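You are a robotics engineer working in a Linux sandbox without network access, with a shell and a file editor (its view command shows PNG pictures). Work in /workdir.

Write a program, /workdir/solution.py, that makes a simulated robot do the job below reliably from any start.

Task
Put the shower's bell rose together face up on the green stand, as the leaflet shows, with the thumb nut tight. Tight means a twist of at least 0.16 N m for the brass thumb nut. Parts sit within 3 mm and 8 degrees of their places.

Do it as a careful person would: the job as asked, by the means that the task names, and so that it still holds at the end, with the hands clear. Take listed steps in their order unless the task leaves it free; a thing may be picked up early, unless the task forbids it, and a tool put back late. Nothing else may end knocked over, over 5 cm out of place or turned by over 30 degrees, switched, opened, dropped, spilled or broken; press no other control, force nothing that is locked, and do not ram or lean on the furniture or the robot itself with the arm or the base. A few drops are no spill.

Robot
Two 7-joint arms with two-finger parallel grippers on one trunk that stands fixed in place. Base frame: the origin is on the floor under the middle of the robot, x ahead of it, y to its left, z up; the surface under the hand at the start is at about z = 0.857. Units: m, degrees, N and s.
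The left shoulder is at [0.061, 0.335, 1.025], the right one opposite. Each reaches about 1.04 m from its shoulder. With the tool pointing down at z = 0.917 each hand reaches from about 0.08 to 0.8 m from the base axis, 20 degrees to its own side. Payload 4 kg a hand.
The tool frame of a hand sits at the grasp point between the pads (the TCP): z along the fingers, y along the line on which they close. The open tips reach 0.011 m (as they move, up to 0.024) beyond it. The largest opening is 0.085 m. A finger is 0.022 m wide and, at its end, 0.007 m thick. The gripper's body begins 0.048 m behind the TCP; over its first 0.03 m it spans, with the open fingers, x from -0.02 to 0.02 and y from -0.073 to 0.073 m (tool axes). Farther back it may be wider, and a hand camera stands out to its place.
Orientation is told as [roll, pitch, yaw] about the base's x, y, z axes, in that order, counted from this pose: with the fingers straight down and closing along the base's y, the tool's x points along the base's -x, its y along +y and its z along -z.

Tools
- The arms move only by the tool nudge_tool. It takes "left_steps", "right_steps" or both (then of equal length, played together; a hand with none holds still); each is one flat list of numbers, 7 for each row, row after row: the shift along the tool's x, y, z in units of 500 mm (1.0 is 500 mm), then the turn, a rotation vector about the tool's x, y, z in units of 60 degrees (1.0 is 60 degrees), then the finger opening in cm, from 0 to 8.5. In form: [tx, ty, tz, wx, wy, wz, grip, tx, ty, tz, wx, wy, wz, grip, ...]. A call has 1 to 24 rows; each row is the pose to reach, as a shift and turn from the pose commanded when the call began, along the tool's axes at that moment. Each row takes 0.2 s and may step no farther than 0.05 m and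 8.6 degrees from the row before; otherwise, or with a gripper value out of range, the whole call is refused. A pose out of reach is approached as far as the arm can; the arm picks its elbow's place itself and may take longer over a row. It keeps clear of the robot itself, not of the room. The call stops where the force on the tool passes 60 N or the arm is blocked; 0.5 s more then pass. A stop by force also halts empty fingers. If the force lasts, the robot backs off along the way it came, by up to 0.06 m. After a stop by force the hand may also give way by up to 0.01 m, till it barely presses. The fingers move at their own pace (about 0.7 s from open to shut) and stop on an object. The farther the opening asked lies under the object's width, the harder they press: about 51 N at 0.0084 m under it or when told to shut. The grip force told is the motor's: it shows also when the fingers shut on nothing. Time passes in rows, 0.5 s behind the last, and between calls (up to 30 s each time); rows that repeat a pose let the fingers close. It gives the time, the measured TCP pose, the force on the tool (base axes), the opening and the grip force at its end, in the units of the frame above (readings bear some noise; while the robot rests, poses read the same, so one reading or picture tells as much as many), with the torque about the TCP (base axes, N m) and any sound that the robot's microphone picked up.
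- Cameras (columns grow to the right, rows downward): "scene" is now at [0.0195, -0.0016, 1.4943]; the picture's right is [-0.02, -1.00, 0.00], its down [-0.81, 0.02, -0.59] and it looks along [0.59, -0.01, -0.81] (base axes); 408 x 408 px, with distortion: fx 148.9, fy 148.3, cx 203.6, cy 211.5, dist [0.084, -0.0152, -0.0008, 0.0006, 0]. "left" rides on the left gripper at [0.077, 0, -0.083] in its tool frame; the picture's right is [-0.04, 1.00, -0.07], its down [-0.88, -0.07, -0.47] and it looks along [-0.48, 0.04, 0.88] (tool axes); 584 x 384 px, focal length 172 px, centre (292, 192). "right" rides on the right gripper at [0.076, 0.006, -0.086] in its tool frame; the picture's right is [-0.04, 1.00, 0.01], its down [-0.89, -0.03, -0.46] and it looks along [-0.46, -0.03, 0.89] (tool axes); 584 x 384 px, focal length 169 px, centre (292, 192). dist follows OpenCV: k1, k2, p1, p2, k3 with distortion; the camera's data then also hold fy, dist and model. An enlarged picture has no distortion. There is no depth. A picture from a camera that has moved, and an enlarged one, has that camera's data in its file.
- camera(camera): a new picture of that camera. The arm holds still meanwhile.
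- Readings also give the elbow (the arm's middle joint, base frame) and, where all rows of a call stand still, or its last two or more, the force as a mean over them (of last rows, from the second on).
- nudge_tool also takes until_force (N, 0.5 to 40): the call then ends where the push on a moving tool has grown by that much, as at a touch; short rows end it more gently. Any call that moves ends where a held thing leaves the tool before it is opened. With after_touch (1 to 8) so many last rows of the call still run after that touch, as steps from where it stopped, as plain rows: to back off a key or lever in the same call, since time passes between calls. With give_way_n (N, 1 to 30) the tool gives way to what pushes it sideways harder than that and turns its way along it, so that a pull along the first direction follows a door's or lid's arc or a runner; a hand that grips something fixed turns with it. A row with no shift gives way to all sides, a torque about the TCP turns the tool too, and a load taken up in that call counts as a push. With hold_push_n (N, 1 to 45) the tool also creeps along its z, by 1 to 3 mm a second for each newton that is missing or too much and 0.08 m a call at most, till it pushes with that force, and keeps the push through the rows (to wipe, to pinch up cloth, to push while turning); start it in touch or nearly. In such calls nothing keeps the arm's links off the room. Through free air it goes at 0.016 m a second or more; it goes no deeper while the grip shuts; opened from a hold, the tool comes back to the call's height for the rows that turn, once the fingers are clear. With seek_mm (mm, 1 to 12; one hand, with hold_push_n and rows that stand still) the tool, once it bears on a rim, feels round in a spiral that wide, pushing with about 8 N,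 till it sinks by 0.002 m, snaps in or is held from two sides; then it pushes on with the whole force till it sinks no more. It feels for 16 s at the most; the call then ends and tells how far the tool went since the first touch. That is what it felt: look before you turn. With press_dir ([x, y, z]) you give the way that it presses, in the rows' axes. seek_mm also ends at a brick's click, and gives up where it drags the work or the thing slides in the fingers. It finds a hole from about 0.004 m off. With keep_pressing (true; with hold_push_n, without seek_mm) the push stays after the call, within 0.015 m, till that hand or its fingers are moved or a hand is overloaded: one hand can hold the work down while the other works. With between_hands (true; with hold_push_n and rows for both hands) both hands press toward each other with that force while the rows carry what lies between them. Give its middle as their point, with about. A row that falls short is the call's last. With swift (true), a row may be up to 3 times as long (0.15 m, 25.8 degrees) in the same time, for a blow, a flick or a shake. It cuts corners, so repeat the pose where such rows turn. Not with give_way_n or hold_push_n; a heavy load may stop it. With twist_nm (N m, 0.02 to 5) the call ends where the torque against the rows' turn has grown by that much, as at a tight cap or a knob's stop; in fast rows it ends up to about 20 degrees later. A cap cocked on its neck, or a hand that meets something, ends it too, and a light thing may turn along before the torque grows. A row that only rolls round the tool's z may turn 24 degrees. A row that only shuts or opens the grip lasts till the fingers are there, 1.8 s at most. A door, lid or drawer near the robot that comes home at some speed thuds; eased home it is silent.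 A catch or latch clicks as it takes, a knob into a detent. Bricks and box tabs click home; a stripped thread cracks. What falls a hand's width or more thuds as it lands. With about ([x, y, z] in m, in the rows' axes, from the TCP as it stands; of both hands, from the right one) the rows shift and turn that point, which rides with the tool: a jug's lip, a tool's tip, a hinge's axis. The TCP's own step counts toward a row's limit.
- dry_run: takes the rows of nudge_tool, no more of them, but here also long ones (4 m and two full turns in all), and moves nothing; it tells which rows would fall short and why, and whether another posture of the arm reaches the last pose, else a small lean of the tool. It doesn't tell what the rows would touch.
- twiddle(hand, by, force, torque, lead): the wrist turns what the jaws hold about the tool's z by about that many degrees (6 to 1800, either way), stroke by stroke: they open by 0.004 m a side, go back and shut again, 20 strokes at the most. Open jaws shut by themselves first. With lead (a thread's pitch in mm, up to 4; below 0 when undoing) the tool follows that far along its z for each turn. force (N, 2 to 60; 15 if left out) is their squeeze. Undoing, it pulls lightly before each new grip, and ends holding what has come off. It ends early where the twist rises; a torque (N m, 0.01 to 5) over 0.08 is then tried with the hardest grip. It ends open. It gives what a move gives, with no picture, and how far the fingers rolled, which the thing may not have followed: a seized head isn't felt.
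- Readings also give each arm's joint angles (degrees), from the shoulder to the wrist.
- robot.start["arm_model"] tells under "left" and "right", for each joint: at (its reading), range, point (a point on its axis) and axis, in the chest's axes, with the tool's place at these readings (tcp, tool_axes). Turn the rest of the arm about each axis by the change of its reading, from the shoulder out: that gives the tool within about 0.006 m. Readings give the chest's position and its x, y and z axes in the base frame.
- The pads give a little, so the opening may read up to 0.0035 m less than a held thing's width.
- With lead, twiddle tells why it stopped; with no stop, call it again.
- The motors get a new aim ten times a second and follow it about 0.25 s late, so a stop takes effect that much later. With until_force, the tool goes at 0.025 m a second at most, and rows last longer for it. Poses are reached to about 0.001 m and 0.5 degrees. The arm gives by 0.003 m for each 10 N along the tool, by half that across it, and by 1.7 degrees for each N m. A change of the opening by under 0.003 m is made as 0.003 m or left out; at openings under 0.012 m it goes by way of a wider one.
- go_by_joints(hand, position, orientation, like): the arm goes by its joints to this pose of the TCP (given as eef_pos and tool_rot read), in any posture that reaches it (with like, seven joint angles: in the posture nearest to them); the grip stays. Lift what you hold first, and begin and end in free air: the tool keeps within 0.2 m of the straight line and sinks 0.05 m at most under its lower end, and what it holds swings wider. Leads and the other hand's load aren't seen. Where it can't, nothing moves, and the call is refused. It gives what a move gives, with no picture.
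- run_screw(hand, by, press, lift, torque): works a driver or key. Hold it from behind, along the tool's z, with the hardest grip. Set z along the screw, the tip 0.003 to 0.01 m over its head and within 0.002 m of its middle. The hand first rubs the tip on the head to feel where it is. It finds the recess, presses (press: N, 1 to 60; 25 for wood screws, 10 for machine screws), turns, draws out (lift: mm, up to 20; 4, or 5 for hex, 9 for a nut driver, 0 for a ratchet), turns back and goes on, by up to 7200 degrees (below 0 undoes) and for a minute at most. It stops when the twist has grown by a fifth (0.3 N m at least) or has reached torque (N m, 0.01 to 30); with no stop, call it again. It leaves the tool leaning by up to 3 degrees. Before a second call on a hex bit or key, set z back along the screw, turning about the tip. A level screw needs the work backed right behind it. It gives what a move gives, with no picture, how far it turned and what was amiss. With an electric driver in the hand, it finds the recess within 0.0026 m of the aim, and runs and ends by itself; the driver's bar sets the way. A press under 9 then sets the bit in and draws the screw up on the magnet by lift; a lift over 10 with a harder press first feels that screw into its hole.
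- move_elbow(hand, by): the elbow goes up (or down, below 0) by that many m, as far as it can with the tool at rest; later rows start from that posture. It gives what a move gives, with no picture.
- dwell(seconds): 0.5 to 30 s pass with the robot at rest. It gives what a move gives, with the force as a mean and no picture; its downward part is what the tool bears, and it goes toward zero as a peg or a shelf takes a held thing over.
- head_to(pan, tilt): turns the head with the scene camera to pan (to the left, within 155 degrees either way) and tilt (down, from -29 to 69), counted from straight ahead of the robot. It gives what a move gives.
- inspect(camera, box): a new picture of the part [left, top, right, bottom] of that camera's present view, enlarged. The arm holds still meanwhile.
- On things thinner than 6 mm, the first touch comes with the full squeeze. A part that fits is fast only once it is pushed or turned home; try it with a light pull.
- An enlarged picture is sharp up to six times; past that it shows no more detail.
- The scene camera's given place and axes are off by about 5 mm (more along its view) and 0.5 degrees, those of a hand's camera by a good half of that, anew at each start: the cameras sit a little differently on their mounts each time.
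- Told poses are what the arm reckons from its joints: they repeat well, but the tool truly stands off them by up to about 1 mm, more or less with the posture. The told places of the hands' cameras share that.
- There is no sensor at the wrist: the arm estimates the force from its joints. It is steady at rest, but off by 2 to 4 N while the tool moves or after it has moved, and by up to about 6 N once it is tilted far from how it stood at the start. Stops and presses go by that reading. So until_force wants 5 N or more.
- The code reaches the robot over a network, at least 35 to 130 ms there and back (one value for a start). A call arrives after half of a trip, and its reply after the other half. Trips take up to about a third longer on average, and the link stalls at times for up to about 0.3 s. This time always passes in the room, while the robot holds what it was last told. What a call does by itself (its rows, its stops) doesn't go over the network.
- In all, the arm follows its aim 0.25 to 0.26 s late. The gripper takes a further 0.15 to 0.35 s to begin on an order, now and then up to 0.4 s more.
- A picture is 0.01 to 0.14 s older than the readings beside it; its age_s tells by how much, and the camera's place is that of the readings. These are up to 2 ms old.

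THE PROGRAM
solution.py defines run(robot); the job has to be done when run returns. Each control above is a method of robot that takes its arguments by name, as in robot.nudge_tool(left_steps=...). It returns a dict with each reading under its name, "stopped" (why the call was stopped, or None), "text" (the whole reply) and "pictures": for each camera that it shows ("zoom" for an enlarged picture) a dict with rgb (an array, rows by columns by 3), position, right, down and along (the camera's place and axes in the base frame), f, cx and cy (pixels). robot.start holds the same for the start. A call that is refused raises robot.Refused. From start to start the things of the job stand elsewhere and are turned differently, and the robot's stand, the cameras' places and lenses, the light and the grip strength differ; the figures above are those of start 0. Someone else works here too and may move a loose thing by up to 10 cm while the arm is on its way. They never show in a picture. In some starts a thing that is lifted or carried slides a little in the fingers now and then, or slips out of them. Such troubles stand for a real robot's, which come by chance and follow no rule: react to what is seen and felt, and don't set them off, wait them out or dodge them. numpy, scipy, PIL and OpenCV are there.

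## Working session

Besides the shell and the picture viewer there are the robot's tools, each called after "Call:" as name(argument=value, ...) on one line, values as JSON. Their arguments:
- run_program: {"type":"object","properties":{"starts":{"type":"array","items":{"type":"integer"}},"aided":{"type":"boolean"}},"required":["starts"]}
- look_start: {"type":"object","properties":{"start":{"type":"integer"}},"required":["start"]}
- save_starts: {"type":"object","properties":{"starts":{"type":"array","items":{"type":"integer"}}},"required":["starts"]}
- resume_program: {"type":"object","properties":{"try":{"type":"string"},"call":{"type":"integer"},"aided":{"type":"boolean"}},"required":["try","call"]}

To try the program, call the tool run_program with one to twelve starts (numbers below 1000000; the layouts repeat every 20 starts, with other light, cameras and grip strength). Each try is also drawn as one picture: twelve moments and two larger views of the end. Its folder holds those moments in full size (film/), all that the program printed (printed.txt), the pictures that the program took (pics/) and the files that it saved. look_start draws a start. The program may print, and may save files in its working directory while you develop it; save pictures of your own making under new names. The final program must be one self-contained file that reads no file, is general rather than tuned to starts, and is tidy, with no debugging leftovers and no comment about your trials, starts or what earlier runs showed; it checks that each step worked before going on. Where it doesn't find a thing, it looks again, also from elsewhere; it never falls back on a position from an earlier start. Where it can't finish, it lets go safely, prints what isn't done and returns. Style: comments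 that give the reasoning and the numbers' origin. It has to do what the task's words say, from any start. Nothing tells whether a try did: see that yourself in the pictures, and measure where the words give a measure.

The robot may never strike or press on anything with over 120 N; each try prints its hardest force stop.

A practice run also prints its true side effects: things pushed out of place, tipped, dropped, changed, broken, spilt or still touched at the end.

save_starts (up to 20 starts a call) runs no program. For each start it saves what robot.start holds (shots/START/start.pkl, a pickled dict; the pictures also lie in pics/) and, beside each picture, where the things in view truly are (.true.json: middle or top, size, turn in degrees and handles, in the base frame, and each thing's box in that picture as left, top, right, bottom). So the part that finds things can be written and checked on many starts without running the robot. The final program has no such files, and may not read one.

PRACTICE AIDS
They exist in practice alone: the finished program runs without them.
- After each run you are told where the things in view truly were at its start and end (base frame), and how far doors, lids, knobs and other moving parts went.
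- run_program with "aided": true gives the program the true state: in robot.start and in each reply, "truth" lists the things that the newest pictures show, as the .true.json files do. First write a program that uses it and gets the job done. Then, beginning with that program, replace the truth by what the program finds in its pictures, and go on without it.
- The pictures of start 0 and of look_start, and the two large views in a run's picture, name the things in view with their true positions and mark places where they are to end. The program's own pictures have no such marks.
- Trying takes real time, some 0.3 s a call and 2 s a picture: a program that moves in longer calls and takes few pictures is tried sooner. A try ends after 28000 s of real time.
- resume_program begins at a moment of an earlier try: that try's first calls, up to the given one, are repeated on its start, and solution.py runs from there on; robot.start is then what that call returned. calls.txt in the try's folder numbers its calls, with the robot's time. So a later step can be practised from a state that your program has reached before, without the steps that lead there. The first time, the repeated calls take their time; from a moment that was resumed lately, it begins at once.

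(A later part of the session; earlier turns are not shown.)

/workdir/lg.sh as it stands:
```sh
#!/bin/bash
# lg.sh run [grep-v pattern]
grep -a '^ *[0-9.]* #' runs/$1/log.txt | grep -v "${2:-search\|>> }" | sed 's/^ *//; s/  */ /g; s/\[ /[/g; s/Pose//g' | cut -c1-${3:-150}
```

```bash
cd /workdir; ./lg.sh 019_start33 'search\|>> \|fit_socket\|<< in_hand\|<< carry\|<< find\| xyz (' | tail -52; echo; ./lg.sh 019_start38 'search\|>> \|fit_socket\|<< carry\|<< find' | grep -A14 'twist\|pick grit' | tail -45
```

```text
163.5 #132 seated flow limiter [0.7 -0. -1. ]
163.5 #132 << is_seated flow limiter True gap 85.1
167.4 #135 fit [v28] grit screen xyz ([402.3 72.6 875. ] ax[0. 0.] q1.00) TRUE [402, 72] z[875, 884] yaw152 tilt0
167.4 #136 grasp (np.float64(0.2500000474974513), np.int64(-165), array([0., -0., 0.]))
171.7 #140 fit [v30,v31] grit screen xyz ([402.4 72.3 874.3] ax[0. 0.] q1.00) TRUE [402, 72] z[875, 884] yaw152 tilt0
183.0 #149 fit [v32] grit screen xyzab ([402. 71.6 899.6] ax[0. -0.1] q0.81) TRUE [402, 71] z[900, 909] yaw152 tilt0
183.0 #149 fit [v32] grit screen xyz ([402. 71.5 899.6] ax[0. 0.] q0.81) TRUE [402, 71] z[900, 909] yaw152 tilt0
183.0 #149 << pick grit screen ([-0.5 0.1 25.3] ax[-0.1 -0.2] q0.81) gap 29.9
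187.7 #152 fit [v33] bell xy ([438.5 -231.9 888.8] ax[0. 0.] q0.82) TRUE [438, -232] z[889, 969] yaw-115 tilt0
187.7 #152 << measure bell ([438.5 -231.9 888.8] ax[0. 0.] q0.82) gap 29.9
191.7 #157 fit [v34] grit screen xyzab ([438.4 -232.1 972.8] ax[0.3 -0. ] q0.86) TRUE [438, -233] z[973, 982] yaw-133 tilt0
191.7 #157 fit [v34] grit screen xyz ([438.5 -232. 972.8] ax[0.1 -0.1] q0.86) TRUE [438, -233] z[973, 982] yaw-133 tilt0
192.8 #159 fit [v35] grit screen xyzab ([438.4 -232. 972.8] ax[0.3 -0. ] q0.86) TRUE [438, -232] z[973, 982] yaw-133 tilt0
192.8 #159 fit [v35] grit screen xyz ([438.5 -232. 972.8] ax[0.1 -0.1] q0.86) TRUE [438, -232] z[973, 982] yaw-133 tilt0
195.9 #160 depth 0.0196552121446969 -5.5831662023608786e-06
198.4 #162 << put grit screen True gap 34.3
202.7 #167 fit [v37] bell xyz ([438.8 -231.8 889.2] ax[0. 0.] q0.97) TRUE [438, -232] z[889, 969] yaw-115 tilt0
202.7 #167 fit [v36,v37] bell xyzab ([438.4 -232.2 888.7] ax[0.2 0.4] q0.72) TRUE [438, -232] z[889, 969] yaw-115 tilt0
202.7 #167 fit [v37] grit screen xyz ([439. -231.9 926.7] ax[0. 0.] q0.85) TRUE [438, -232] z[927, 936] yaw-133 tilt0
202.7 #167 fit [v36,v37] grit screen xyzab ([438.9 -232. 926.1] ax[-0.2 0.7] q0.70) TRUE [438, -232] z[927, 936] yaw-133 tilt0
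202.7 #167 seated grit screen [0.4 -0.2 -0.7]
202.7 #167 << is_seated grit screen True gap 84.7
206.8 #170 fit [v38] spreader disc xyz ([424.7 116.5 875.2] ax[0. 0.] q1.00) TRUE [425, 116] z[875, 890] yaw17 tilt0
206.8 #171 grasp (np.float64(8.55), np.int64(-45), array([0., 0., 0.]))
210.3 #175 fit [v40,v41] spreader disc xyz ([424.7 116.4 874.9] ax[0. 0.] q1.00) TRUE [425, 116] z[875, 890] yaw17 tilt0
220.0 #183 fit [v42] spreader disc xyzab ([425.5 116.5 900. ] ax[0.1 -0.3] q0.90) TRUE [425, 116] z[900, 915] yaw17 tilt0
220.0 #183 fit [v42] spreader disc xyz ([425.7 116.3 899.8] ax[0. -0.] q0.90) TRUE [425, 116] z[900, 915] yaw17 tilt0
220.0 #183 << pick spreader disc ([-0.7 0.3 23.9] ax[0.1 -0.1] q0.90) gap 42.9
224.4 #186 fit [v43] bell xy ([438.8 -231.6 888.8] ax[0. 0.] q0.80) TRUE [438, -232] z[889, 969] yaw-115 tilt0
224.4 #186 << measure bell ([438.8 -231.6 888.8] ax[0. 0.] q0.80) gap 42.9
228.4 #191 fit [v44] spreader disc xyzab ([438.2 -231.5 972.4] ax[0.1 -0.5] q0.90) TRUE [438, -232] z[972, 987] yaw-28 tilt0
228.4 #191 fit [v44] spreader disc xyz ([438.2 -231.7 972.1] ax[0.2 -0.2] q0.91) TRUE [438, -232] z[972, 987] yaw-28 tilt0
231.7 #192 depth 0.020759535965018117 -0.00024367840429762033
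234.5 #194 << put spreader disc True gap 47.5
238.5 #199 fit [v46] bell xyz ([438.5 -231.4 889.2] ax[0. 0.] q0.97) TRUE [438, -232] z[889, 969] yaw-115 tilt0
238.5 #199 fit [v46] spreader disc xyz ([437.8 -231.1 936. ] ax[0. 0.] q0.83) TRUE [437, -231] z[936, 951] yaw-31 tilt0
238.5 #199 fit [v45,v46] spreader disc xyzab ([437.9 -231.2 935.5] ax[-0.1 0.2] q0.82) TRUE [437, -231] z[936, 951] yaw-31 tilt0
238.5 #199 seated spreader disc [-0.8 0.5 -0.3]
238.5 #199 << is_seated spreader disc True gap 85.1
242.6 #202 fit [v47] gasket xyz ([494. 96.6 875.3] ax[0. 0.] q0.78) TRUE [494, 96] z[875, 882] yaw111 tilt0
242.6 #203 grasp (np.float64(9.0), np.int64(-90), array([-0.0245, -0. , -0. ]))
245.2 #207 fit [v49,v50] gasket xyz ([494. 96.6 875.4] ax[0. 0.] q0.74) TRUE [494, 96] z[875, 882] yaw111 tilt0
255.3 #215 fit [v51] gasket xyzab ([493. 97. 900.1] ax[-0.7 0.5] q0.60) TRUE [493, 97] z[900, 907] yaw113 tilt0
255.3 #215 fit [v51] gasket xyz ([492.5 97.9 901.2] ax[0. -0.1] q0.58) TRUE [493, 97] z[900, 907] yaw113 tilt0
255.3 #215 << pick gasket ([0.9 22.4 25.5] ax[0. 0.1] q0.58) gap 6.4
259.8 #218 fit [v52] bell xy ([438.8 -231.6 888.8] ax[0. 0.] q0.78) TRUE [438, -232] z[889, 969] yaw-115 tilt0
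259.8 #218 << measure bell None gap 6.4
262.1 #222 fit [v54] bell xy ([438.8 -231.6 888.8] ax[0. 0.] q0.76) TRUE [438, -232] z[889, 969] yaw-115 tilt0
262.1 #222 << measure bell None gap 6.4
264.4 #226 fit [v56] bell xy ([438.8 -231.6 888.8] ax[0. 0.] q0.76) TRUE [438, -232] z[889, 969] yaw-115 tilt0
264.4 #226 << measure bell None gap 6.4
264.4 #227 Not done: lost the stand

71.9 #56 twist -120 10.8
76.7 #60 twist -116 10.8
81.4 #64 twist -112 10.5
85.3 #67 twist -108 10.3
89.2 #70 twist -104 10.0
93.0 #73 twist -100 9.9
96.9 #76 twist -96 0.5
99.8 #78 << put bell True gap 71.4
103.5 #83 fit [v18] bell xyz ([462.8 -168.7 883.5] ax[0. 0.] q0.93) TRUE [463, -169] z[882, 962] yaw0 tilt0
103.5 #83 fit [v17,v18] bell xyzab ([462.5 -168.7 882.8] ax[0.1 0.1] q0.76) TRUE [463, -169] z[882, 962] yaw0 tilt0
103.5 #83 << is_seated bell True gap 85.0
106.7 #86 fit [v19] flow limiter xyz ([360.4 -17.6 868.3] ax[0. 0.] q1.00) TRUE [360, -17] z[868, 878] yaw-7 tilt0
106.7 #87 grasp (np.float64(8.1), np.int64(-180), array([0., -0., 0.]))
111.3 #91 fit [v21,v22] flow limiter xyz ([360.4 -17.4 869.5] ax[0. 0.] q0.97) TRUE [360, -17] z[868, 878] yaw-7 tilt0
119.9 #97 fit [v23] flow limiter xyzab ([360. -18.1 894. ] ax[0. -0.] q1.00) TRUE [360, -18] z[894, 904] yaw-7 tilt0
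119.9 #97 fit [v23] flow limiter xyz ([360.1 -18.1 894. ] ax[0. 0.] q1.00) TRUE [360, -18] z[894, 904] yaw-7 tilt0
119.9 #97 << in_hand flow limiter ([1. 0.3 25.6] ax[0.1 0. ] q1.00) gap 21.1
119.9 #97 << pick flow limiter ([1. 0.3 25.6] ax[0.1 0. ] q1.00) gap 21.1
124.9 #100 fit [v24] bell xy ([462.8 -168.9 882.8] ax[0. 0.] q0.81) TRUE [463, -169] z[882, 962] yaw0 tilt0
124.9 #100 << measure bell ([462.8 -168.9 882.8] ax[0. 0.] q0.81) gap 21.1
126.9 #103 fit [v25] flow limiter xyzab ([462.5 -168.8 966.3] ax[0.1 0.2] q1.00) TRUE [462, -169] z[966, 976] yaw84 tilt0
--
154.3 #126 << pick grit screen None gap 30.0
160.4 #130 fit [v33] grit screen xyz ([368. 100.1 869. ] ax[0. 0.] q1.00) TRUE [368, 100] z[868, 877] yaw6 tilt0
160.4 #131 grasp (np.float64(8.3), np.int64(-160), array([0., -0., 0.]))
164.4 #135 fit [v35,v36] grit screen xyz ([367.9 99.8 868.6] ax[0. 0.] q0.82) TRUE [368, 100] z[868, 877] yaw6 tilt0
172.9 #141 fit [v37] grit screen xyzab ([367.8 99.9 893.9] ax[-0.1 -0.2] q0.78) TRUE [368, 100] z[894, 903] yaw6 tilt0
172.9 #141 << in_hand grit screen None gap 30.0
172.9 #141 << pick grit screen None gap 30.0
179.0 #145 fit [v38] grit screen xyz ([367.9 100. 868.8] ax[0. 0.] q1.00) TRUE [368, 100] z[868, 877] yaw6 tilt0
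179.0 #146 grasp (np.float64(8.3), np.int64(-160), array([0., -0., 0.]))
183.0 #150 fit [v40,v41] grit screen xyz ([367.8 99.9 869.1] ax[0. 0.] q1.00) TRUE [368, 100] z[868, 877] yaw6 tilt0
192.2 #157 fit [v42] grit screen xyzab ([367.5 100.1 893.1] ax[-0.2 -0.1] q0.74) TRUE [367, 100] z[893, 902] yaw6 tilt0
192.2 #157 << in_hand grit screen None gap 30.0
192.2 #157 << pick grit screen None gap 30.0
198.3 #161 fit [v43] grit screen xyz ([368.3 100. 868.7] ax[0. 0.] q1.00) TRUE [368, 100] z[868, 877] yaw9 tilt0
198.3 #162 grasp (np.float64(8.3), np.int64(-160), array([0., -0., 0.]))
202.3 #166 fit [v45,v46] grit screen xyz ([368.3 99.7 868.7] ax[0. 0.] q0.71) TRUE [368, 100] z[868, 877] yaw9 tilt0
211.9 #173 fit [v47] grit screen xyzab ([368.2 99.7 894.1] ax[-0.1 -0.2] q0.77) TRUE [368, 100] z[894, 903] yaw9 tilt0
211.9 #173 << in_hand grit screen None gap 30.0
211.9 #173 << pick grit screen None gap 30.0
213.6 #174 Not done: the grit screen is not in place
```

```bash
cd /workdir && ls && wc -l src/*.py && cat src/a_geom.py src/b_parts.py
```

```text
__pycache__
a1.py
a2.py
build.sh
cal0.npy
devlib.py
dv.py
e1.py
e10.py
e11.py
e12.py
e13.py
e2.py
e3.py
e4.py
e5.py
e6.py
e7.py
e8.py
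e9.py
kin.py
lg.sh
mk.sh
mont.py
pics
runs
shots
solution.py
src
start0
t1.py
t2.py
vis0.py
   51 src/a_geom.py
   47 src/b_parts.py
  234 src/c_vision.py
  121 src/d_hand.py
  331 src/e_job.py
   85 src/old_geom.py
   59 src/x_fit.py
   54 src/x_hand.py
   67 src/z_dev.py
 1049 total
from collections import namedtuple

import cv2
import numpy as np
from scipy.ndimage import gaussian_filter1d
from scipy.optimize import least_squares
from scipy.spatial.transform import Rotation

MM = 0.001
UP = np.array([0.0, 0.0, 1.0])


class GiveUp(Exception):
    """The job cannot be finished; the text says why."""


# ---------------------------------------------------------------- geometry

def turn(vector):
    return Rotation.from_rotvec(vector).as_matrix()


def attitude(yaw):
    """The tool's axes (columns) with the fingers straight down."""
    return turn(UP * np.radians(yaw)) @ np.diag([-1.0, 1.0, -1.0])


def unit(v):
    return v / np.linalg.norm(v, axis=-1, keepdims=True)


def heading(degrees):
    a = np.radians(degrees)
    return np.stack([np.cos(a), np.sin(a), 0 * a], -1)


def swing(start, end):
    """The rotation vector of the shortest turn from one direction to another."""
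    normal = np.cross(start, end)
    size = np.linalg.norm(normal)
    return normal * np.arctan2(size, start @ end) / max(size, 1e-9)


def apart(a, b):
    """Distance in plan."""
    return float(np.hypot(*(a - b)[:2]))


def ramp(x, low, high):
    return np.clip((x - low) / (high - low), 0, 1)


# ---------------------------------------------------------------- the things

# Colours are judged by ratios of the channels, which survive changes of exposure; the ramps are
# wide because the colour cast varies. Each gives 0 (not that colour) to 1.
def green(r, g, b):
    return ramp(g / np.maximum(r, b), 1.0, 1.25)


def yellow(r, g, b):
    return ramp(r / b, 1.15, 1.7)


def neutral(r, g, b):
    return 1 - ramp(np.maximum(r / b, b / r), 1.3, 1.8)


def white(r, g, b):
    return neutral(r, g, b) * ramp(np.minimum(r, b), 80, 140)


def black(r, g, b):
    return neutral(r, g, b) * (1 - ramp(g, 80, 130))


# Every thing is known by its circular edges. Sizes are in mm, measured in enlarged pictures;
# heights count from the thing's foot.
#   sign: +1 brighter outside the edge, -1 brighter inside, 0 either (polished metal)
#   side: +1 only the half nearer the camera is sharp, -1 only the farther half, 0 all of it
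Ring = namedtuple("Ring", "radius height sign side", defaults=(0,))
Band = namedtuple("Band", "inner outer height colour")
#   width: across the outside; seat: height of the foot over the bell's foot when assembled
Thing = namedtuple("Thing", "name width height rings band seat", defaults=(0,))

STAND = Thing("stand", 90, 0, [Ring(13, 0, 1), Ring(21, 0, -1)], Band(30, 42, -12, green))
BELL = Thing("bell", 58.8, 60, [Ring(29.4, 60, 0, -1), Ring(27.6, 60, 0), Ring(24.2, 56, 1)],
             Band(8, 22, 56, yellow))
LIMITER = Thing("flow limiter", 22, 10.2, [Ring(3.45, 10.2, 1), Ring(6.2, 10.2, -1), Ring(8.4, 10.2, 1)],
                Band(8.8, 10.4, 10.2, green), 28)
SCREEN = Thing("grit screen", 30, 9.4,
               [Ring(3.45, 9.4, 1), Ring(5.97, 9.4, -1), Ring(13.2, 9.4, 1), Ring(15, 9.4, -1)],
               Band(13.5, 14.7, 9.4, yellow), 38)
DISC = Thing("spreader disc", 44, 9, [Ring(3.45, 15.1, 1), Ring(22, 9, -1)], Band(9, 13, 9, white), 47)
GASKET = Thing("gasket", 54.4, 7, [Ring(22.2, 7, -1, 1), Ring(27.2, 7, 1, -1)], Band(23, 26, 7, black), 56)
PLATE = Thing("nozzle plate", 58.8, 9.3, [Ring(8.8, 9.3, 0), Ring(26.8, 9.3, 0)], Band(11, 25, 9.3, neutral), 63)
NUT = Thing("thumb nut", 24, 15.6, [Ring(10.56, 15.6, 0)], Band(0, 9, 15.6, yellow), 72)
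STUD = 80 * MM          # the tip of the bell's stud over its foot
```

```bash
cd /workdir && cat src/c_vision.py
```

```text
# ---------------------------------------------------------------- seeing

# foot: middle of the underside; axis: the thing's own "up"; quality: share of its edges found
Pose = namedtuple("Pose", "foot axis quality")


class View:
    """One picture and its camera. error: the camera's shift and turn on its mount, in tool axes."""

    def __init__(self, picture, tool_axes, error):
        self.rgb = picture["rgb"].astype(np.float32)
        self.f = picture["f"]
        self.centre = np.array([picture["cx"], picture["cy"]]) - 0.5     # arrays count pixel middles
        self.tool_axes = tool_axes
        self.told_pos = np.array(picture["position"], float)
        told = np.stack([picture["right"], picture["down"], picture["along"]], 1)
        self.told_axes = Rotation.from_matrix(told).as_matrix()
        self.correct(error)

    def correct(self, error):
        self.pos = self.told_pos + self.tool_axes @ error[:3]
        self.axes = turn(self.tool_axes @ error[3:]) @ self.told_axes

    def project(self, points):
        d = (points - self.pos) @ self.axes
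        return d[..., :2] / np.maximum(d[..., 2:], 1e-3) * self.f + self.centre

    def grain(self, point):
        """The size of a pixel at that point."""
        return abs((point - self.pos) @ self.axes[:, 2]) / self.f

    def on_plane(self, pixels, point, normal=UP):
        rays = np.c_[(pixels - self.centre) / self.f, np.ones(len(pixels))] @ self.axes.T
        return self.pos + rays * ((point - self.pos) @ normal / (rays @ normal))[:, None]

    def sample(self, pixels):
        pixels = pixels.astype(np.float32)
        return cv2.remap(self.rgb, pixels[..., 0], pixels[..., 1], cv2.INTER_LINEAR, borderMode=cv2.BORDER_REPLICATE)

    def inside(self, pixels):
        return ((pixels > 2) & (pixels < np.array(self.rgb.shape[1::-1]) - 3)).all(-1)

    def plan(self, centre, axis, cells, step):
        """The plane through centre as seen straight along axis, and where the picture covers it."""
        u, v = across(axis)
        g = np.arange(-cells, cells + 1) * step
        pixels = self.project(centre + g[:, None, None] * u + g[:, None] * v)
        return self.sample(pixels), self.inside(pixels)

    def edges(self, points, outward, along, reach, sign):
        """The strongest edge within reach of each expected edge point, to a fraction of a pixel."""
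        at = self.project(points)
        tangent = unit(self.project(points + along * 1e-4) - at)
        normal = tangent[:, ::-1] * [1, -1]
        scale = ((self.project(points + outward * 1e-4) - at) * normal).sum(1) / 1e-4
        normal *= np.sign(scale)[:, None]
        span = max(1.5, reach * np.abs(scale).mean())
        d = np.arange(-span - 3, span + 3.1, 0.25)
        lines = at[:, None] + normal[:, None] * d[:, None]
        profile = sum(self.sample(lines + k * tangent[:, None]) for k in (-1, 0, 1)) / 3
        slope = gaussian_filter1d(profile, 3, axis=1, order=1) * 4
        strength = np.linalg.norm(slope, axis=2) if sign == 0 else sign * slope.sum(2) / 3 ** 0.5
        best = np.where(np.abs(d) <= span, strength, -1).argmax(1).clip(1, len(d) - 2)
        before, peak, after = (strength[np.arange(len(at)), best + k] for k in (-1, 0, 1))
        shift = 0.5 * (before - after) / np.minimum(before - 2 * peak + after, -1e-6)
        found = (peak > 2.5) & (peak >= before) & (peak >= after) & self.inside(at)      # 2.5: the grain
        return at + normal * (d[best] + 0.25 * shift.clip(-1, 1))[:, None], found


def across(axis):
    u = unit(np.cross([0, 1, 0], axis))
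    return u, np.cross(axis, u)


def search(view, thing, foot, radius, axis=UP):
    """The likeliest places of the thing's foot within radius, best first, as (score 0..1, place).

    The score is the share of its rings along which an edge runs the right way, whatever the
    contrast, times how well its band has the right colour.
    """
    step = max(view.grain(foot + axis * thing.height * MM), thing.width * MM / 80, radius / 450)
    reach = int(radius / step) + 1
    pad = int(max(thing.width / 2, thing.band.outer) * MM / step) + 4
    g = np.arange(-pad, pad + 1) * step
    r, angle = np.hypot(g[:, None], g), np.arctan2(g, g[:, None])
    u, v = across(axis)
    facing = np.cos(angle) * (unit(view.pos - foot) @ u) + np.sin(angle) * (unit(view.pos - foot) @ v)

    def mean(image, weight, factor=1):
        kernel = (weight * factor / weight.sum()).astype(np.float32)
        return cv2.filter2D(image.astype(np.float32), -1, kernel)[pad:-pad, pad:-pad]

    def plan(height):
        rgb, seen = view.plan(foot + axis * height * MM, axis, reach + pad, step)
        return rgb + 12, seen           # the offset keeps the grain of dark places from counting

    score = 0
    for ring in thing.rings:
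        rgb, seen = plan(ring.height)
        shade = cv2.GaussianBlur(np.log(rgb), (0, 0), 0.8)
        du, dv = np.gradient(shade, axis=(0, 1))
        weight = np.exp(-0.5 * ((r - ring.radius * MM) / step) ** 2) * (ring.side * facing > -0.1)
        if ring.sign:
            du, dv = du.mean(2), dv.mean(2)
            size = (np.hypot(du, dv) + 0.03) * ring.sign
            first, second, turns = du / size, dv / size, 1
        else:                           # doubled angles make an edge and its opposite alike
            size = (du * du + dv * dv).mean(2) + 0.03 ** 2
            first, second, turns = (du * du - dv * dv).mean(2) / size, 2 * (du * dv).mean(2) / size, 2
        score += mean(first * seen, weight, np.cos(turns * angle)) + mean(second * seen, weight, np.sin(turns * angle))
    rgb, seen = plan(thing.band.height)
    band = (r > thing.band.inner * MM - step / 2) & (r < thing.band.outer * MM + step / 2)
    score *= (0.3 + 0.7 * mean(thing.band.colour(*rgb.transpose(2, 0, 1)) * seen, band)) / len(thing.rings)

    g = np.arange(-reach, reach + 1) * step
    score[np.hypot(g[:, None], g) > radius] = 0
    places = []
    for _ in range(3):
        i, j = np.unravel_index(score.argmax(), score.shape)
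        places.append((float(score[i, j]), foot + g[i] * u + g[j] * v))
        score[np.hypot(g[:, None] - g[i], g - g[j]) < thing.width * MM / 2] = 0
    return places


def fit(views, thing, foot, axis=UP, free="xyz"):
    """Fit the thing's rings to the pictures' edges; free names what may change (a, b: its tilt)."""
    x = np.r_[foot / MM, axis[:2] / axis[2] * 20]           # a tilt counts as mm at 20 mm radius
    chosen = ["xyzab".index(letter) for letter in free]
    grain = max(view.grain(foot) for view in views) / MM

    def pose(values):
        y = x.copy()
        y[chosen] = values
        return y[:3] * MM, unit(np.r_[y[3:] / 20, 1])

    def misfit(values):
        foot, axis = pose(values)
        middles = [foot + axis * ring.height * MM for _, ring, _ in found]
        return np.concatenate([np.linalg.norm(view.on_plane(pixels, middle, axis) - middle, axis=1) / MM - ring.radius
                               for (view, ring, pixels), middle in zip(found, middles)])

    for reach in (1.2, 0.8, 0.4):
        foot, axis = pose(x[chosen])
        outward = heading(np.arange(0, 360, 4.0))[:, :2] @ np.array(across(axis))
        found, sought = [], 0
        for view in views:
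            for ring in thing.rings:
                points = foot + (axis * ring.height + outward * ring.radius) * MM
                sharp = ring.side * ((view.pos - points) * outward).sum(1) >= 0
                if sharp.any():
                    out = outward[sharp]
                    pixels, ok = view.edges(points[sharp], out, np.cross(axis, out), reach * MM, ring.sign)
                    found.append((view, ring, pixels[ok]))
                    sought += sharp.sum()
        if sum(len(pixels) for _, _, pixels in found) < 12:
            return Pose(foot, axis, 0.0)
        x[chosen] = least_squares(misfit, x[chosen], loss="cauchy", f_scale=reach / 4).x
    return Pose(*pose(x[chosen]), float((np.abs(misfit(x[chosen])) < max(0.2, 0.5 * grain)).sum() / sought))


def socket_misfit(view, edges, x):
    """How far (mm) edge points lie off the socket's two hexagons with middle x[:3] (mm) and turn x[3]."""
    centre, flats = x[:3] * MM, heading(x[3] + np.arange(0, 360, 60))
    return np.concatenate([((view.on_plane(pixels, centre) - centre) @ flats.T).max(1) / MM - width / 2
                           for width, pixels in edges])


def fit_socket(view, centre):
    """Fit the hexagonal top of the stand's socket. Gives its pose, its turn and its edge points."""
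    # The corners reach beyond 21.6 mm and the flats do not, so the brightness there tells the turn.
    angles = np.arange(0, 360, 3.0)
    brightness = view.sample(view.project(centre + heading(angles) * 21.6 * MM)[None])[0].sum(1)
    x = np.r_[centre / MM, np.degrees(np.angle(brightness @ np.exp(6j * np.radians(angles)))) / 6 + 30]
    spread = np.tile(np.linspace(-0.23, 0.23, 10), 6)[:, None]
    for reach in (2.5, 1.2, 0.5):
        outward = heading(x[3] + np.repeat(np.arange(0, 360, 60), 10))
        along, edges = np.cross(UP, outward), []
        for width, sign in ((24.66, 1), (40.23, -1)):       # across the flats, inside and outside
            pixels, ok = view.edges((x[:3] + (outward / 2 + along * spread) * width) * MM, outward, along, reach * MM, sign)
            edges.append((width, pixels[ok]))
        if sum(len(pixels) for _, pixels in edges) < 12:
            return Pose(centre, UP, 0.0), 0.0, edges
        x = least_squares(lambda y: socket_misfit(view, edges, y), x, loss="soft_l1", f_scale=0.2).x
    return Pose(x[:3] * MM, UP, float((np.abs(socket_misfit(view, edges, x)) < 0.25).sum() / 120)), x[3], edges


def recognise(view, thing, foot, radius, axis=UP, free="xyz"):
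    """The thing's pose if the picture shows it within radius of foot, else None."""
    score, place = search(view, thing, foot, radius, axis)[0]
    pose = fit_socket(view, place)[0] if thing is STAND else fit([view], thing, place, axis, free)
    return pose if score > 0.3 and pose.quality > 0.5 else None


def fit_camera(views, near):
    """Find how the camera really sits on the hand from views of the socket from opposite sides and
    two heights. A shift along the fingers does not show that way and is left at zero."""
    sightings = [fit_socket(view, search(view, STAND, near, 15 * MM)[0][1]) for view in views]

    def misfit(x):
        for view in views:
            view.correct(np.insert(x[4:], 2, 0) * MM)
        return np.concatenate([socket_misfit(view, edges, x) for view, (_, _, edges) in zip(views, sightings)])

    x = least_squares(misfit, np.r_[near / MM, sightings[0][1], np.zeros(5)], loss="soft_l1", f_scale=0.2).x
    return Pose(x[:3] * MM, UP, float((np.abs(misfit(x)) < 0.5).sum() / 120 / len(views))), np.insert(x[4:], 2, 0) * MM


def free_ground(view, thing, foot, holder):
    """A function that tells how far points are from anything that stands on the ground round the thing."""
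    step, cells = 0.5 * MM, 160
    rgb, seen = view.plan(foot, UP, cells, step)
    g = np.arange(-cells, cells + 1) * step

    def distance(point):
        return np.hypot(foot[0] + g[:, None] - point[0], foot[1] + g - point[1])

    top = view.on_plane(view.project(foot + UP * thing.height * MM)[None], foot)[0]
    own = np.minimum(distance(foot), distance(top)) < (thing.width / 2 * 1.08 + 1.5) * MM
    # Shadows change the brightness but hardly the hue, so the ground is told by its hue.
    shade = np.log(cv2.GaussianBlur(rgb, (0, 0), 1.2) + 6)
    hue = shade - shade.mean(2, keepdims=True)
    ground = np.median(hue[seen & ~own & (distance(foot) < (thing.width / 2 + 12) * MM)], axis=0)
    other = (np.linalg.norm(hue - ground, axis=2) > 0.2) & seen & ~own
    other = cv2.morphologyEx(other.astype(np.uint8), cv2.MORPH_OPEN, np.ones((3, 3), np.uint8))
    room = cv2.distanceTransform(1 - other, cv2.DIST_L2, 5) * step
    # The board's lip and the bell's holder have the board's own hue. The lip runs 5 mm wide along
    # the table, which is the one patch larger than any part.
    _, labels, stats, _ = cv2.connectedComponentsWithStats(other)
    wide = np.isin(labels, 1 + np.flatnonzero(stats[1:, 2:4].max(1) * step > 0.11))
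    room = np.minimum(room, cv2.distanceTransform(1 - wide.astype(np.uint8), cv2.DIST_L2, 5) * step - 5 * MM)
    room = np.minimum(room, distance(holder) - 21 * MM)
    return lambda points: room[tuple(np.rint((points - foot)[:, :2] / step + cells).astype(int).T)]
```

```bash
cd /workdir && cat src/d_hand.py src/z_dev.py build.sh lg.sh dv.py
```

```text
# ---------------------------------------------------------------- moving

def finger_reach(gap):
    """How far the fingertips stand beyond the TCP at that opening (they swing on links)."""
    return np.interp(gap / MM, [12, 30, 44, 58, 65, 85], [24.3, 23.7, 21.9, 19.5, 17.8, 11]) * MM


class Hand:
    """One arm. A pose is a position, a yaw that counts whole turns, and a lean (rotation vector)."""

    def __init__(self, robot, side):
        self.robot, self.side = robot, side
        self.shoulder = np.array(robot.start["chest position"]) + robot.start["arm_model"][side]["point"][1]
        self.yaw = 0.0
        self.read(robot.start)
        self.adopt()
        self.opening = min(self.gap, 0.085)
        self.error = np.zeros(6)
        self.lens = robot.start["pictures"][side]
        self.mount = self.axes.T @ (self.lens["position"] - self.pos)
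        self.mount_axes = self.axes.T @ np.stack([self.lens[key] for key in ("right", "down", "along")], 1)

    def read(self, reply):
        self.pos = np.array(reply[self.side + "_eef_pos"])
        self.axes = Rotation.from_euler("xyz", reply[self.side + "_tool_rot"], degrees=True).as_matrix() @ attitude(0)
        self.gap = reply[self.side + "_finger_gap"]
        self.joints = np.array(reply[self.side + "_joint angles"])
        self.lean = swing(-UP, self.axes[:, 2])
        level = turn(-self.lean) @ self.axes
        self.yaw += (np.degrees(np.arctan2(-level[0, 1], level[1, 1])) - self.yaw + 180) % 360 - 180
        return reply

    def adopt(self):
        """Take the measured pose as the commanded one, as the robot does after a stop."""
        self.aim = np.r_[self.pos, self.yaw, self.lean]

    def move(self, pos=None, yaw=None, lean=None, opening=None, pace=0.04, rest=1, **options):
        """Go there in a straight line, pace metres a row. False if the move was cut short."""
        goal = self.aim.copy()
        for part, value in ((slice(0, 3), pos), (3, yaw), (slice(4, 7), lean)):
            if value is not None:
                goal[part] = value
        if opening is not None:
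            self.opening = min(opening, 0.085)
        change = goal - self.aim
        angle = abs(change[3]) + np.degrees(np.linalg.norm(change[4:]))
        count = max(1, int(np.ceil(max(np.linalg.norm(change[:3]) / pace, angle / 8))))
        path = [self.aim + change * k / count for k in range(1, count + 1)] + [goal] * rest
        while path:
            batch, path = path[:22], path[22:]          # 22 rows of 8 degrees stay under half a turn
            axes = turn(self.aim[4:]) @ attitude(self.aim[3])
            rows = [np.r_[axes.T @ (pose[:3] - self.aim[:3]) / 0.5,
                          Rotation.from_matrix(axes.T @ turn(pose[4:]) @ attitude(pose[3])).as_rotvec(degrees=True) / 60,
                          self.opening * 100] for pose in batch]
            self.yaw = (self.aim[3] + batch[-1][3]) / 2
            reply = self.read(self.robot.nudge_tool(**{self.side + "_steps": np.concatenate(rows).tolist()}, **options))
            self.aim = batch[-1]
            if reply["stopped"] or "out of reach" in reply["text"]:
                self.adopt()
                return False
        return True

    def move_exactly(self, pos, yaw=None, lean=None):
        """The motors take their aim in steps of 1 mm and 0.5 degrees: get onto the nearest one."""
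        arrived = self.move(pos, yaw, lean, pace=0.02)
        goal = self.aim.copy()
        for _ in range(4):
            miss = goal - np.r_[self.pos, self.yaw, self.lean]
            miss *= np.abs(miss) > [0.55 * MM, 0.55 * MM, 0.9 * MM, 0.6, 0.006, 0.006, 0.006]
            if not (arrived and miss.any()):
                break
            self.aim = goal - miss
            arrived = self.move(goal[:3], goal[3], goal[4:])
        return arrived

    def lower(self, height, force=6):
        """Go down to that height of the TCP unless something is in the way; the distance left."""
        for _ in range(3):      # the force is only estimated, so a stop counts once it repeats
            before = self.pos[2]
            self.move(np.r_[self.aim[:2], height], pace=2 * MM, rest=0, until_force=force)
            if self.pos[2] < height + MM or self.pos[2] > before - 0.7 * MM:
                break
        return self.pos[2] - height

    def rise(self, height):
        if self.pos[2] < height - 2 * MM:
            self.move(np.r_[self.aim[:2], height], lean=self.stretch(np.r_[self.aim[:2], height]), pace=0.02, rest=0)

    def bearing(self, pos):
        return np.degrees(np.arctan2(*(pos - self.shoulder)[1::-1]))

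    def stretch(self, pos):
        """The least outward lean with which the arm reaches pos."""
        about = np.cross(heading(self.bearing(pos)), UP)
        leans = [about * np.radians(angle) for angle in range(0, 41, 4)]
        return next((lean for lean in leans if self.reaches(pos, lean)), leans[-1])

    def reaches(self, pos, lean):
        """The wrist lies 0.31 m behind the TCP; upper arm and forearm span 0.735 m when straight."""
        return np.linalg.norm(pos + turn(lean) @ UP * 0.31 - self.shoulder) < 0.722

    def take_posture(self, pos, yaw):
        """Go to pos with the elbow up and the wrist unwound (right arm), where no joint is near its end."""
        bearing = self.bearing(pos)
        self.read(self.robot.go_by_joints(hand=self.side, position=pos.tolist(), orientation=[0, 0, (yaw + 180) % 360 - 180],
                                          like=[bearing, 10, 0, 85, 0, 85, yaw + 180 - bearing]))
        self.yaw += 360 * round((yaw - self.yaw) / 360)
        self.adopt()

    def look(self, point, size):
        """An enlarged picture that takes in a ball of that diameter round the point."""
        d = (point - self.pos - self.axes @ self.mount) @ self.axes @ self.mount_axes
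        depth = max(d[2], 0.02)
        rows, columns = self.lens["rgb"].shape[:2]
        # Past six times an enlargement shows no more.
        half = np.array([columns, rows]) / 2 * np.clip(size * self.lens["f"] * np.linalg.norm(d) / depth ** 2 / rows, 1 / 6, 1)
        middle = np.clip(d[:2] / depth * self.lens["f"] + [self.lens["cx"], self.lens["cy"]], half, [columns, rows] - half)
        reply = self.robot.inspect(camera=self.side, box=np.r_[middle - half, middle + half].tolist())
        return View(reply["pictures"]["zoom"], self.axes, self.error)


# ---- development wrapper: log and save
import pickle, traceback, builtins
np.set_printoptions(precision=4, suppress=True, linewidth=200)
_LOG = []; _D = []; _S = dict(truth={}, t=0, n=0, tag='', first={}, ev=[])
def print(*a, **k):
    _LOG.append('%6.1f #%d ' % (_S['t'], _S['n']) + ' '.join(str(x) for x in a))
def _short(x):
    if isinstance(x, Thing): return x.name
    if isinstance(x, Pose): return 'Pose(%s ax%s q%.2f)' % ((x.foot / MM).round(1), np.degrees(x.axis[:2]).round(1), x.quality)
    if isinstance(x, np.ndarray): return str((x / MM).round(1)) if x.size < 8 else 'arr'
    if isinstance(x, View): return 'v%d' % x.idx
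    if isinstance(x, (list, tuple)): return '[' + ','.join(_short(y) for y in x[:2]) + ']'
    if isinstance(x, float): return '%.3f' % x
    return str(x)[:30]
class _Robot:
    def __init__(s, r): s.r = r; s.start = r.start; s.Refused = r.Refused
    def __getattr__(s, name):
        def call(**kw):
            r = getattr(s.r, name)(**kw); _S['n'] += 1; _S['t'] = r.get('t', _S['t'])
            if name == 'inspect':
                _S['last'] = r
                for t in r.get('truth', []):
                    if 'foot_top_z' in t and any(t['name'].endswith(T) for T in ('stand','bell','limiter','screen','disc','gasket','plate','nut','board')):
                        _S['truth'][t['name']] = t
            elif r.get('stopped') or 'out of reach' in r['text'] or 'sound' in r['text']:
                extra = [l for l in r['text'].split('\n') if not l.startswith(('t:', 'left_', 'right_', 'chest', 'head pan', 'right joints', 'left joints'))]
                if 'as much as was asked' not in str(r.get('stopped')) or len(extra) > 1: print('!!', name, r.get('right_eef_pos'), r.get('right_joint angles'), extra)
            return r
        return call
_look = Hand.look
def look(self, point, size):
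    v = _look(self, point, size); v.idx = len(_D); r = _S['last']
    _D.append(dict(pic=r['pictures']['zoom'], p=self.pos.copy(), R=self.axes.copy(), err=self.error.copy(), truth=r.get('truth'), point=point, size=size, tag=_S['tag'], gap=self.gap, n=_S['n']))
    return v
Hand.look = look
def _true(thing):
    for t in _S['last'].get('truth') or []:
        if t['name'].endswith(thing.name.replace('stud', 'bell')) and 'foot_top_z' in t:
            return 'TRUE %s z%s yaw%d tilt%d' % ([round(c * 1000) for c in t['centre'][:2]], [round(c * 1000) for c in t['foot_top_z']], t['yaw'], t['tilt'])
    return ''
def _wrap(owner, name, enter=False):
    f = owner[name] if isinstance(owner, dict) else getattr(owner, name)
    def g(*a, **k):
        args = [x for x in a if not isinstance(x, (Job, Hand))]; th = next((x for x in a if isinstance(x, Thing)), None)
        old = _S['tag']
        if enter: _S['tag'] = old + '/' + name + (':' + th.name.split()[-1] if th else ''); print('>>', _S['tag'], 'joints', a[0].hand.joints.round(0))
        try: r = f(*a, **k)
        finally: _S['tag'] = old
        if name == 'search': print('      search', _short(args[0]), th.name, 'r', round(args[3] / MM), [(round(s, 2), _short(p)) for s, p in r[:2]])
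        elif name == 'fit': print('      fit', _short(args[0]), th.name, k.get('free', args[4] if len(args) > 4 else 'xyz'), _short(r), _true(th))
        else: print('<<', name, th.name if th else '', _short(r), 'gap %.1f' % (a[0].hand.gap / MM) if isinstance(a[0], Job) else '')
        return r
    if isinstance(owner, dict): owner[name] = g
    else: setattr(owner, name, g)
for _n in ('search', 'fit', 'fit_socket', 'fit_camera'): _wrap(globals(), _n)
for _n in ('find', 'pick', 'in_hand', 'carry', 'put', 'is_seated', 'tighten', 'calibrate', 'measure', 'note_places', 'set_down', 'recover', 'fit_part'):
    if hasattr(Job, _n): _wrap(Job, _n, True)
_run = run
def run(robot):
    try: _run(_Robot(robot))
    except BaseException: print(traceback.format_exc())
    open('log.txt', 'w').write('\n'.join(_LOG) + '\n')
    for d in _D: d['pic'] = dict(d['pic'], rgb=cv2.imencode('.png', d['pic']['rgb'])[1])
    pickle.dump(_D, open('D.pkl', 'wb'))
    builtins.print('\n'.join(l[:160] for l in _LOG if 'NOT' in l or 'Not done' in l or 'Done' in l)[-500:], _LOG[-1][-300:] if 'Traceback' in _LOG[-1] else '')
#!/bin/bash
cd /workdir; cat src/a_geom.py src/b_parts.py src/c_vision.py src/d_hand.py src/e_job.py > solution.py
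[ "$1" = final ] || cat src/z_dev.py $1 >> solution.py
python3 -m py_compile solution.py
#!/bin/bash
# lg.sh run [grep-v pattern]
grep -a '^ *[0-9.]* #' runs/$1/log.txt | grep -v "${2:-search\|>> }" | sed 's/^ *//; s/  */ /g; s/\[ /[/g; s/Pose//g' | cut -c1-${3:-150}
import pickle,glob,sys,cv2,time,numpy as np
for f in ('a_geom','b_parts','c_vision'): exec(open(f'src/{f}.py').read())
np.set_printoptions(precision=4,suppress=True,linewidth=160)
def V(d,err=np.zeros(6)): return View(d['pic'],d['R'],d.get('err',err))
def save(name,ims,cols,scale=1):
    h=max(i.shape[0] for i in ims); w=max(i.shape[1] for i in ims); rows=-(-len(ims)//cols)
    M=np.zeros((rows*h,cols*w,3),np.uint8)
    for k,i in enumerate(ims):
        i=np.clip(i,0,255).astype(np.uint8); i=i if i.ndim==3 else np.dstack([i]*3)
        M[k//cols*h:k//cols*h+i.shape[0],k%cols*w:k%cols*w+i.shape[1]]=i
    if scale!=1: M=cv2.resize(M,None,fx=scale,fy=scale,interpolation=cv2.INTER_AREA if scale<1 else cv2.INTER_LINEAR)
    cv2.imwrite(name,M[...,::-1])
def tr(T,n):
    t=next((t for t in T if t['name'].endswith(n)),None)
    return None if t is None else np.r_[t['centre'][:2],t['foot_top_z'][0]]+(UP*0.032 if n=='stand' else 0)
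ALL=[STAND,BELL,LIMITER,SCREEN,DISC,GASKET,PLATE,NUT]
def load(run):
    D=pickle.load(open(glob.glob(f'runs/{run}*/D.pkl')[0],'rb'))
    for d in D:
        if d['pic']['rgb'].ndim<3: d['pic']['rgb']=cv2.imdecode(d['pic']['rgb'],1)
    return D
def crop(d,k=1.0,gamma=1.0,size=384,rings=None):
    v=V(d); im=255*(v.rgb/255)**gamma; c=v.project(np.array(d['point'])); h=min(192,d['size']/v.grain(np.array(d['point']))/2*k)
    s=size/2/h; M=np.array([[s,0,size/2-s*c[0]],[0,s,size/2-s*c[1]]]); im=cv2.warpAffine(im,M,(size,size),flags=cv2.INTER_CUBIC)
    for (T,foot,axis) in rings or []:
        for r in T.rings:
            out=heading(np.arange(0,360,10.))[:,:2]@np.array(across(axis))
            for p in v.project(foot+(axis*r.height+out*r.radius)*MM): cv2.circle(im,tuple(np.rint(M@np.r_[p,1]).astype(int).tolist()),1,(255,0,0),-1)
    return im
def show(run,idx,cols=4,**k):
    D=load(run); save('pics/m.png',[crop(D[i],**k) for i in idx],cols)
```

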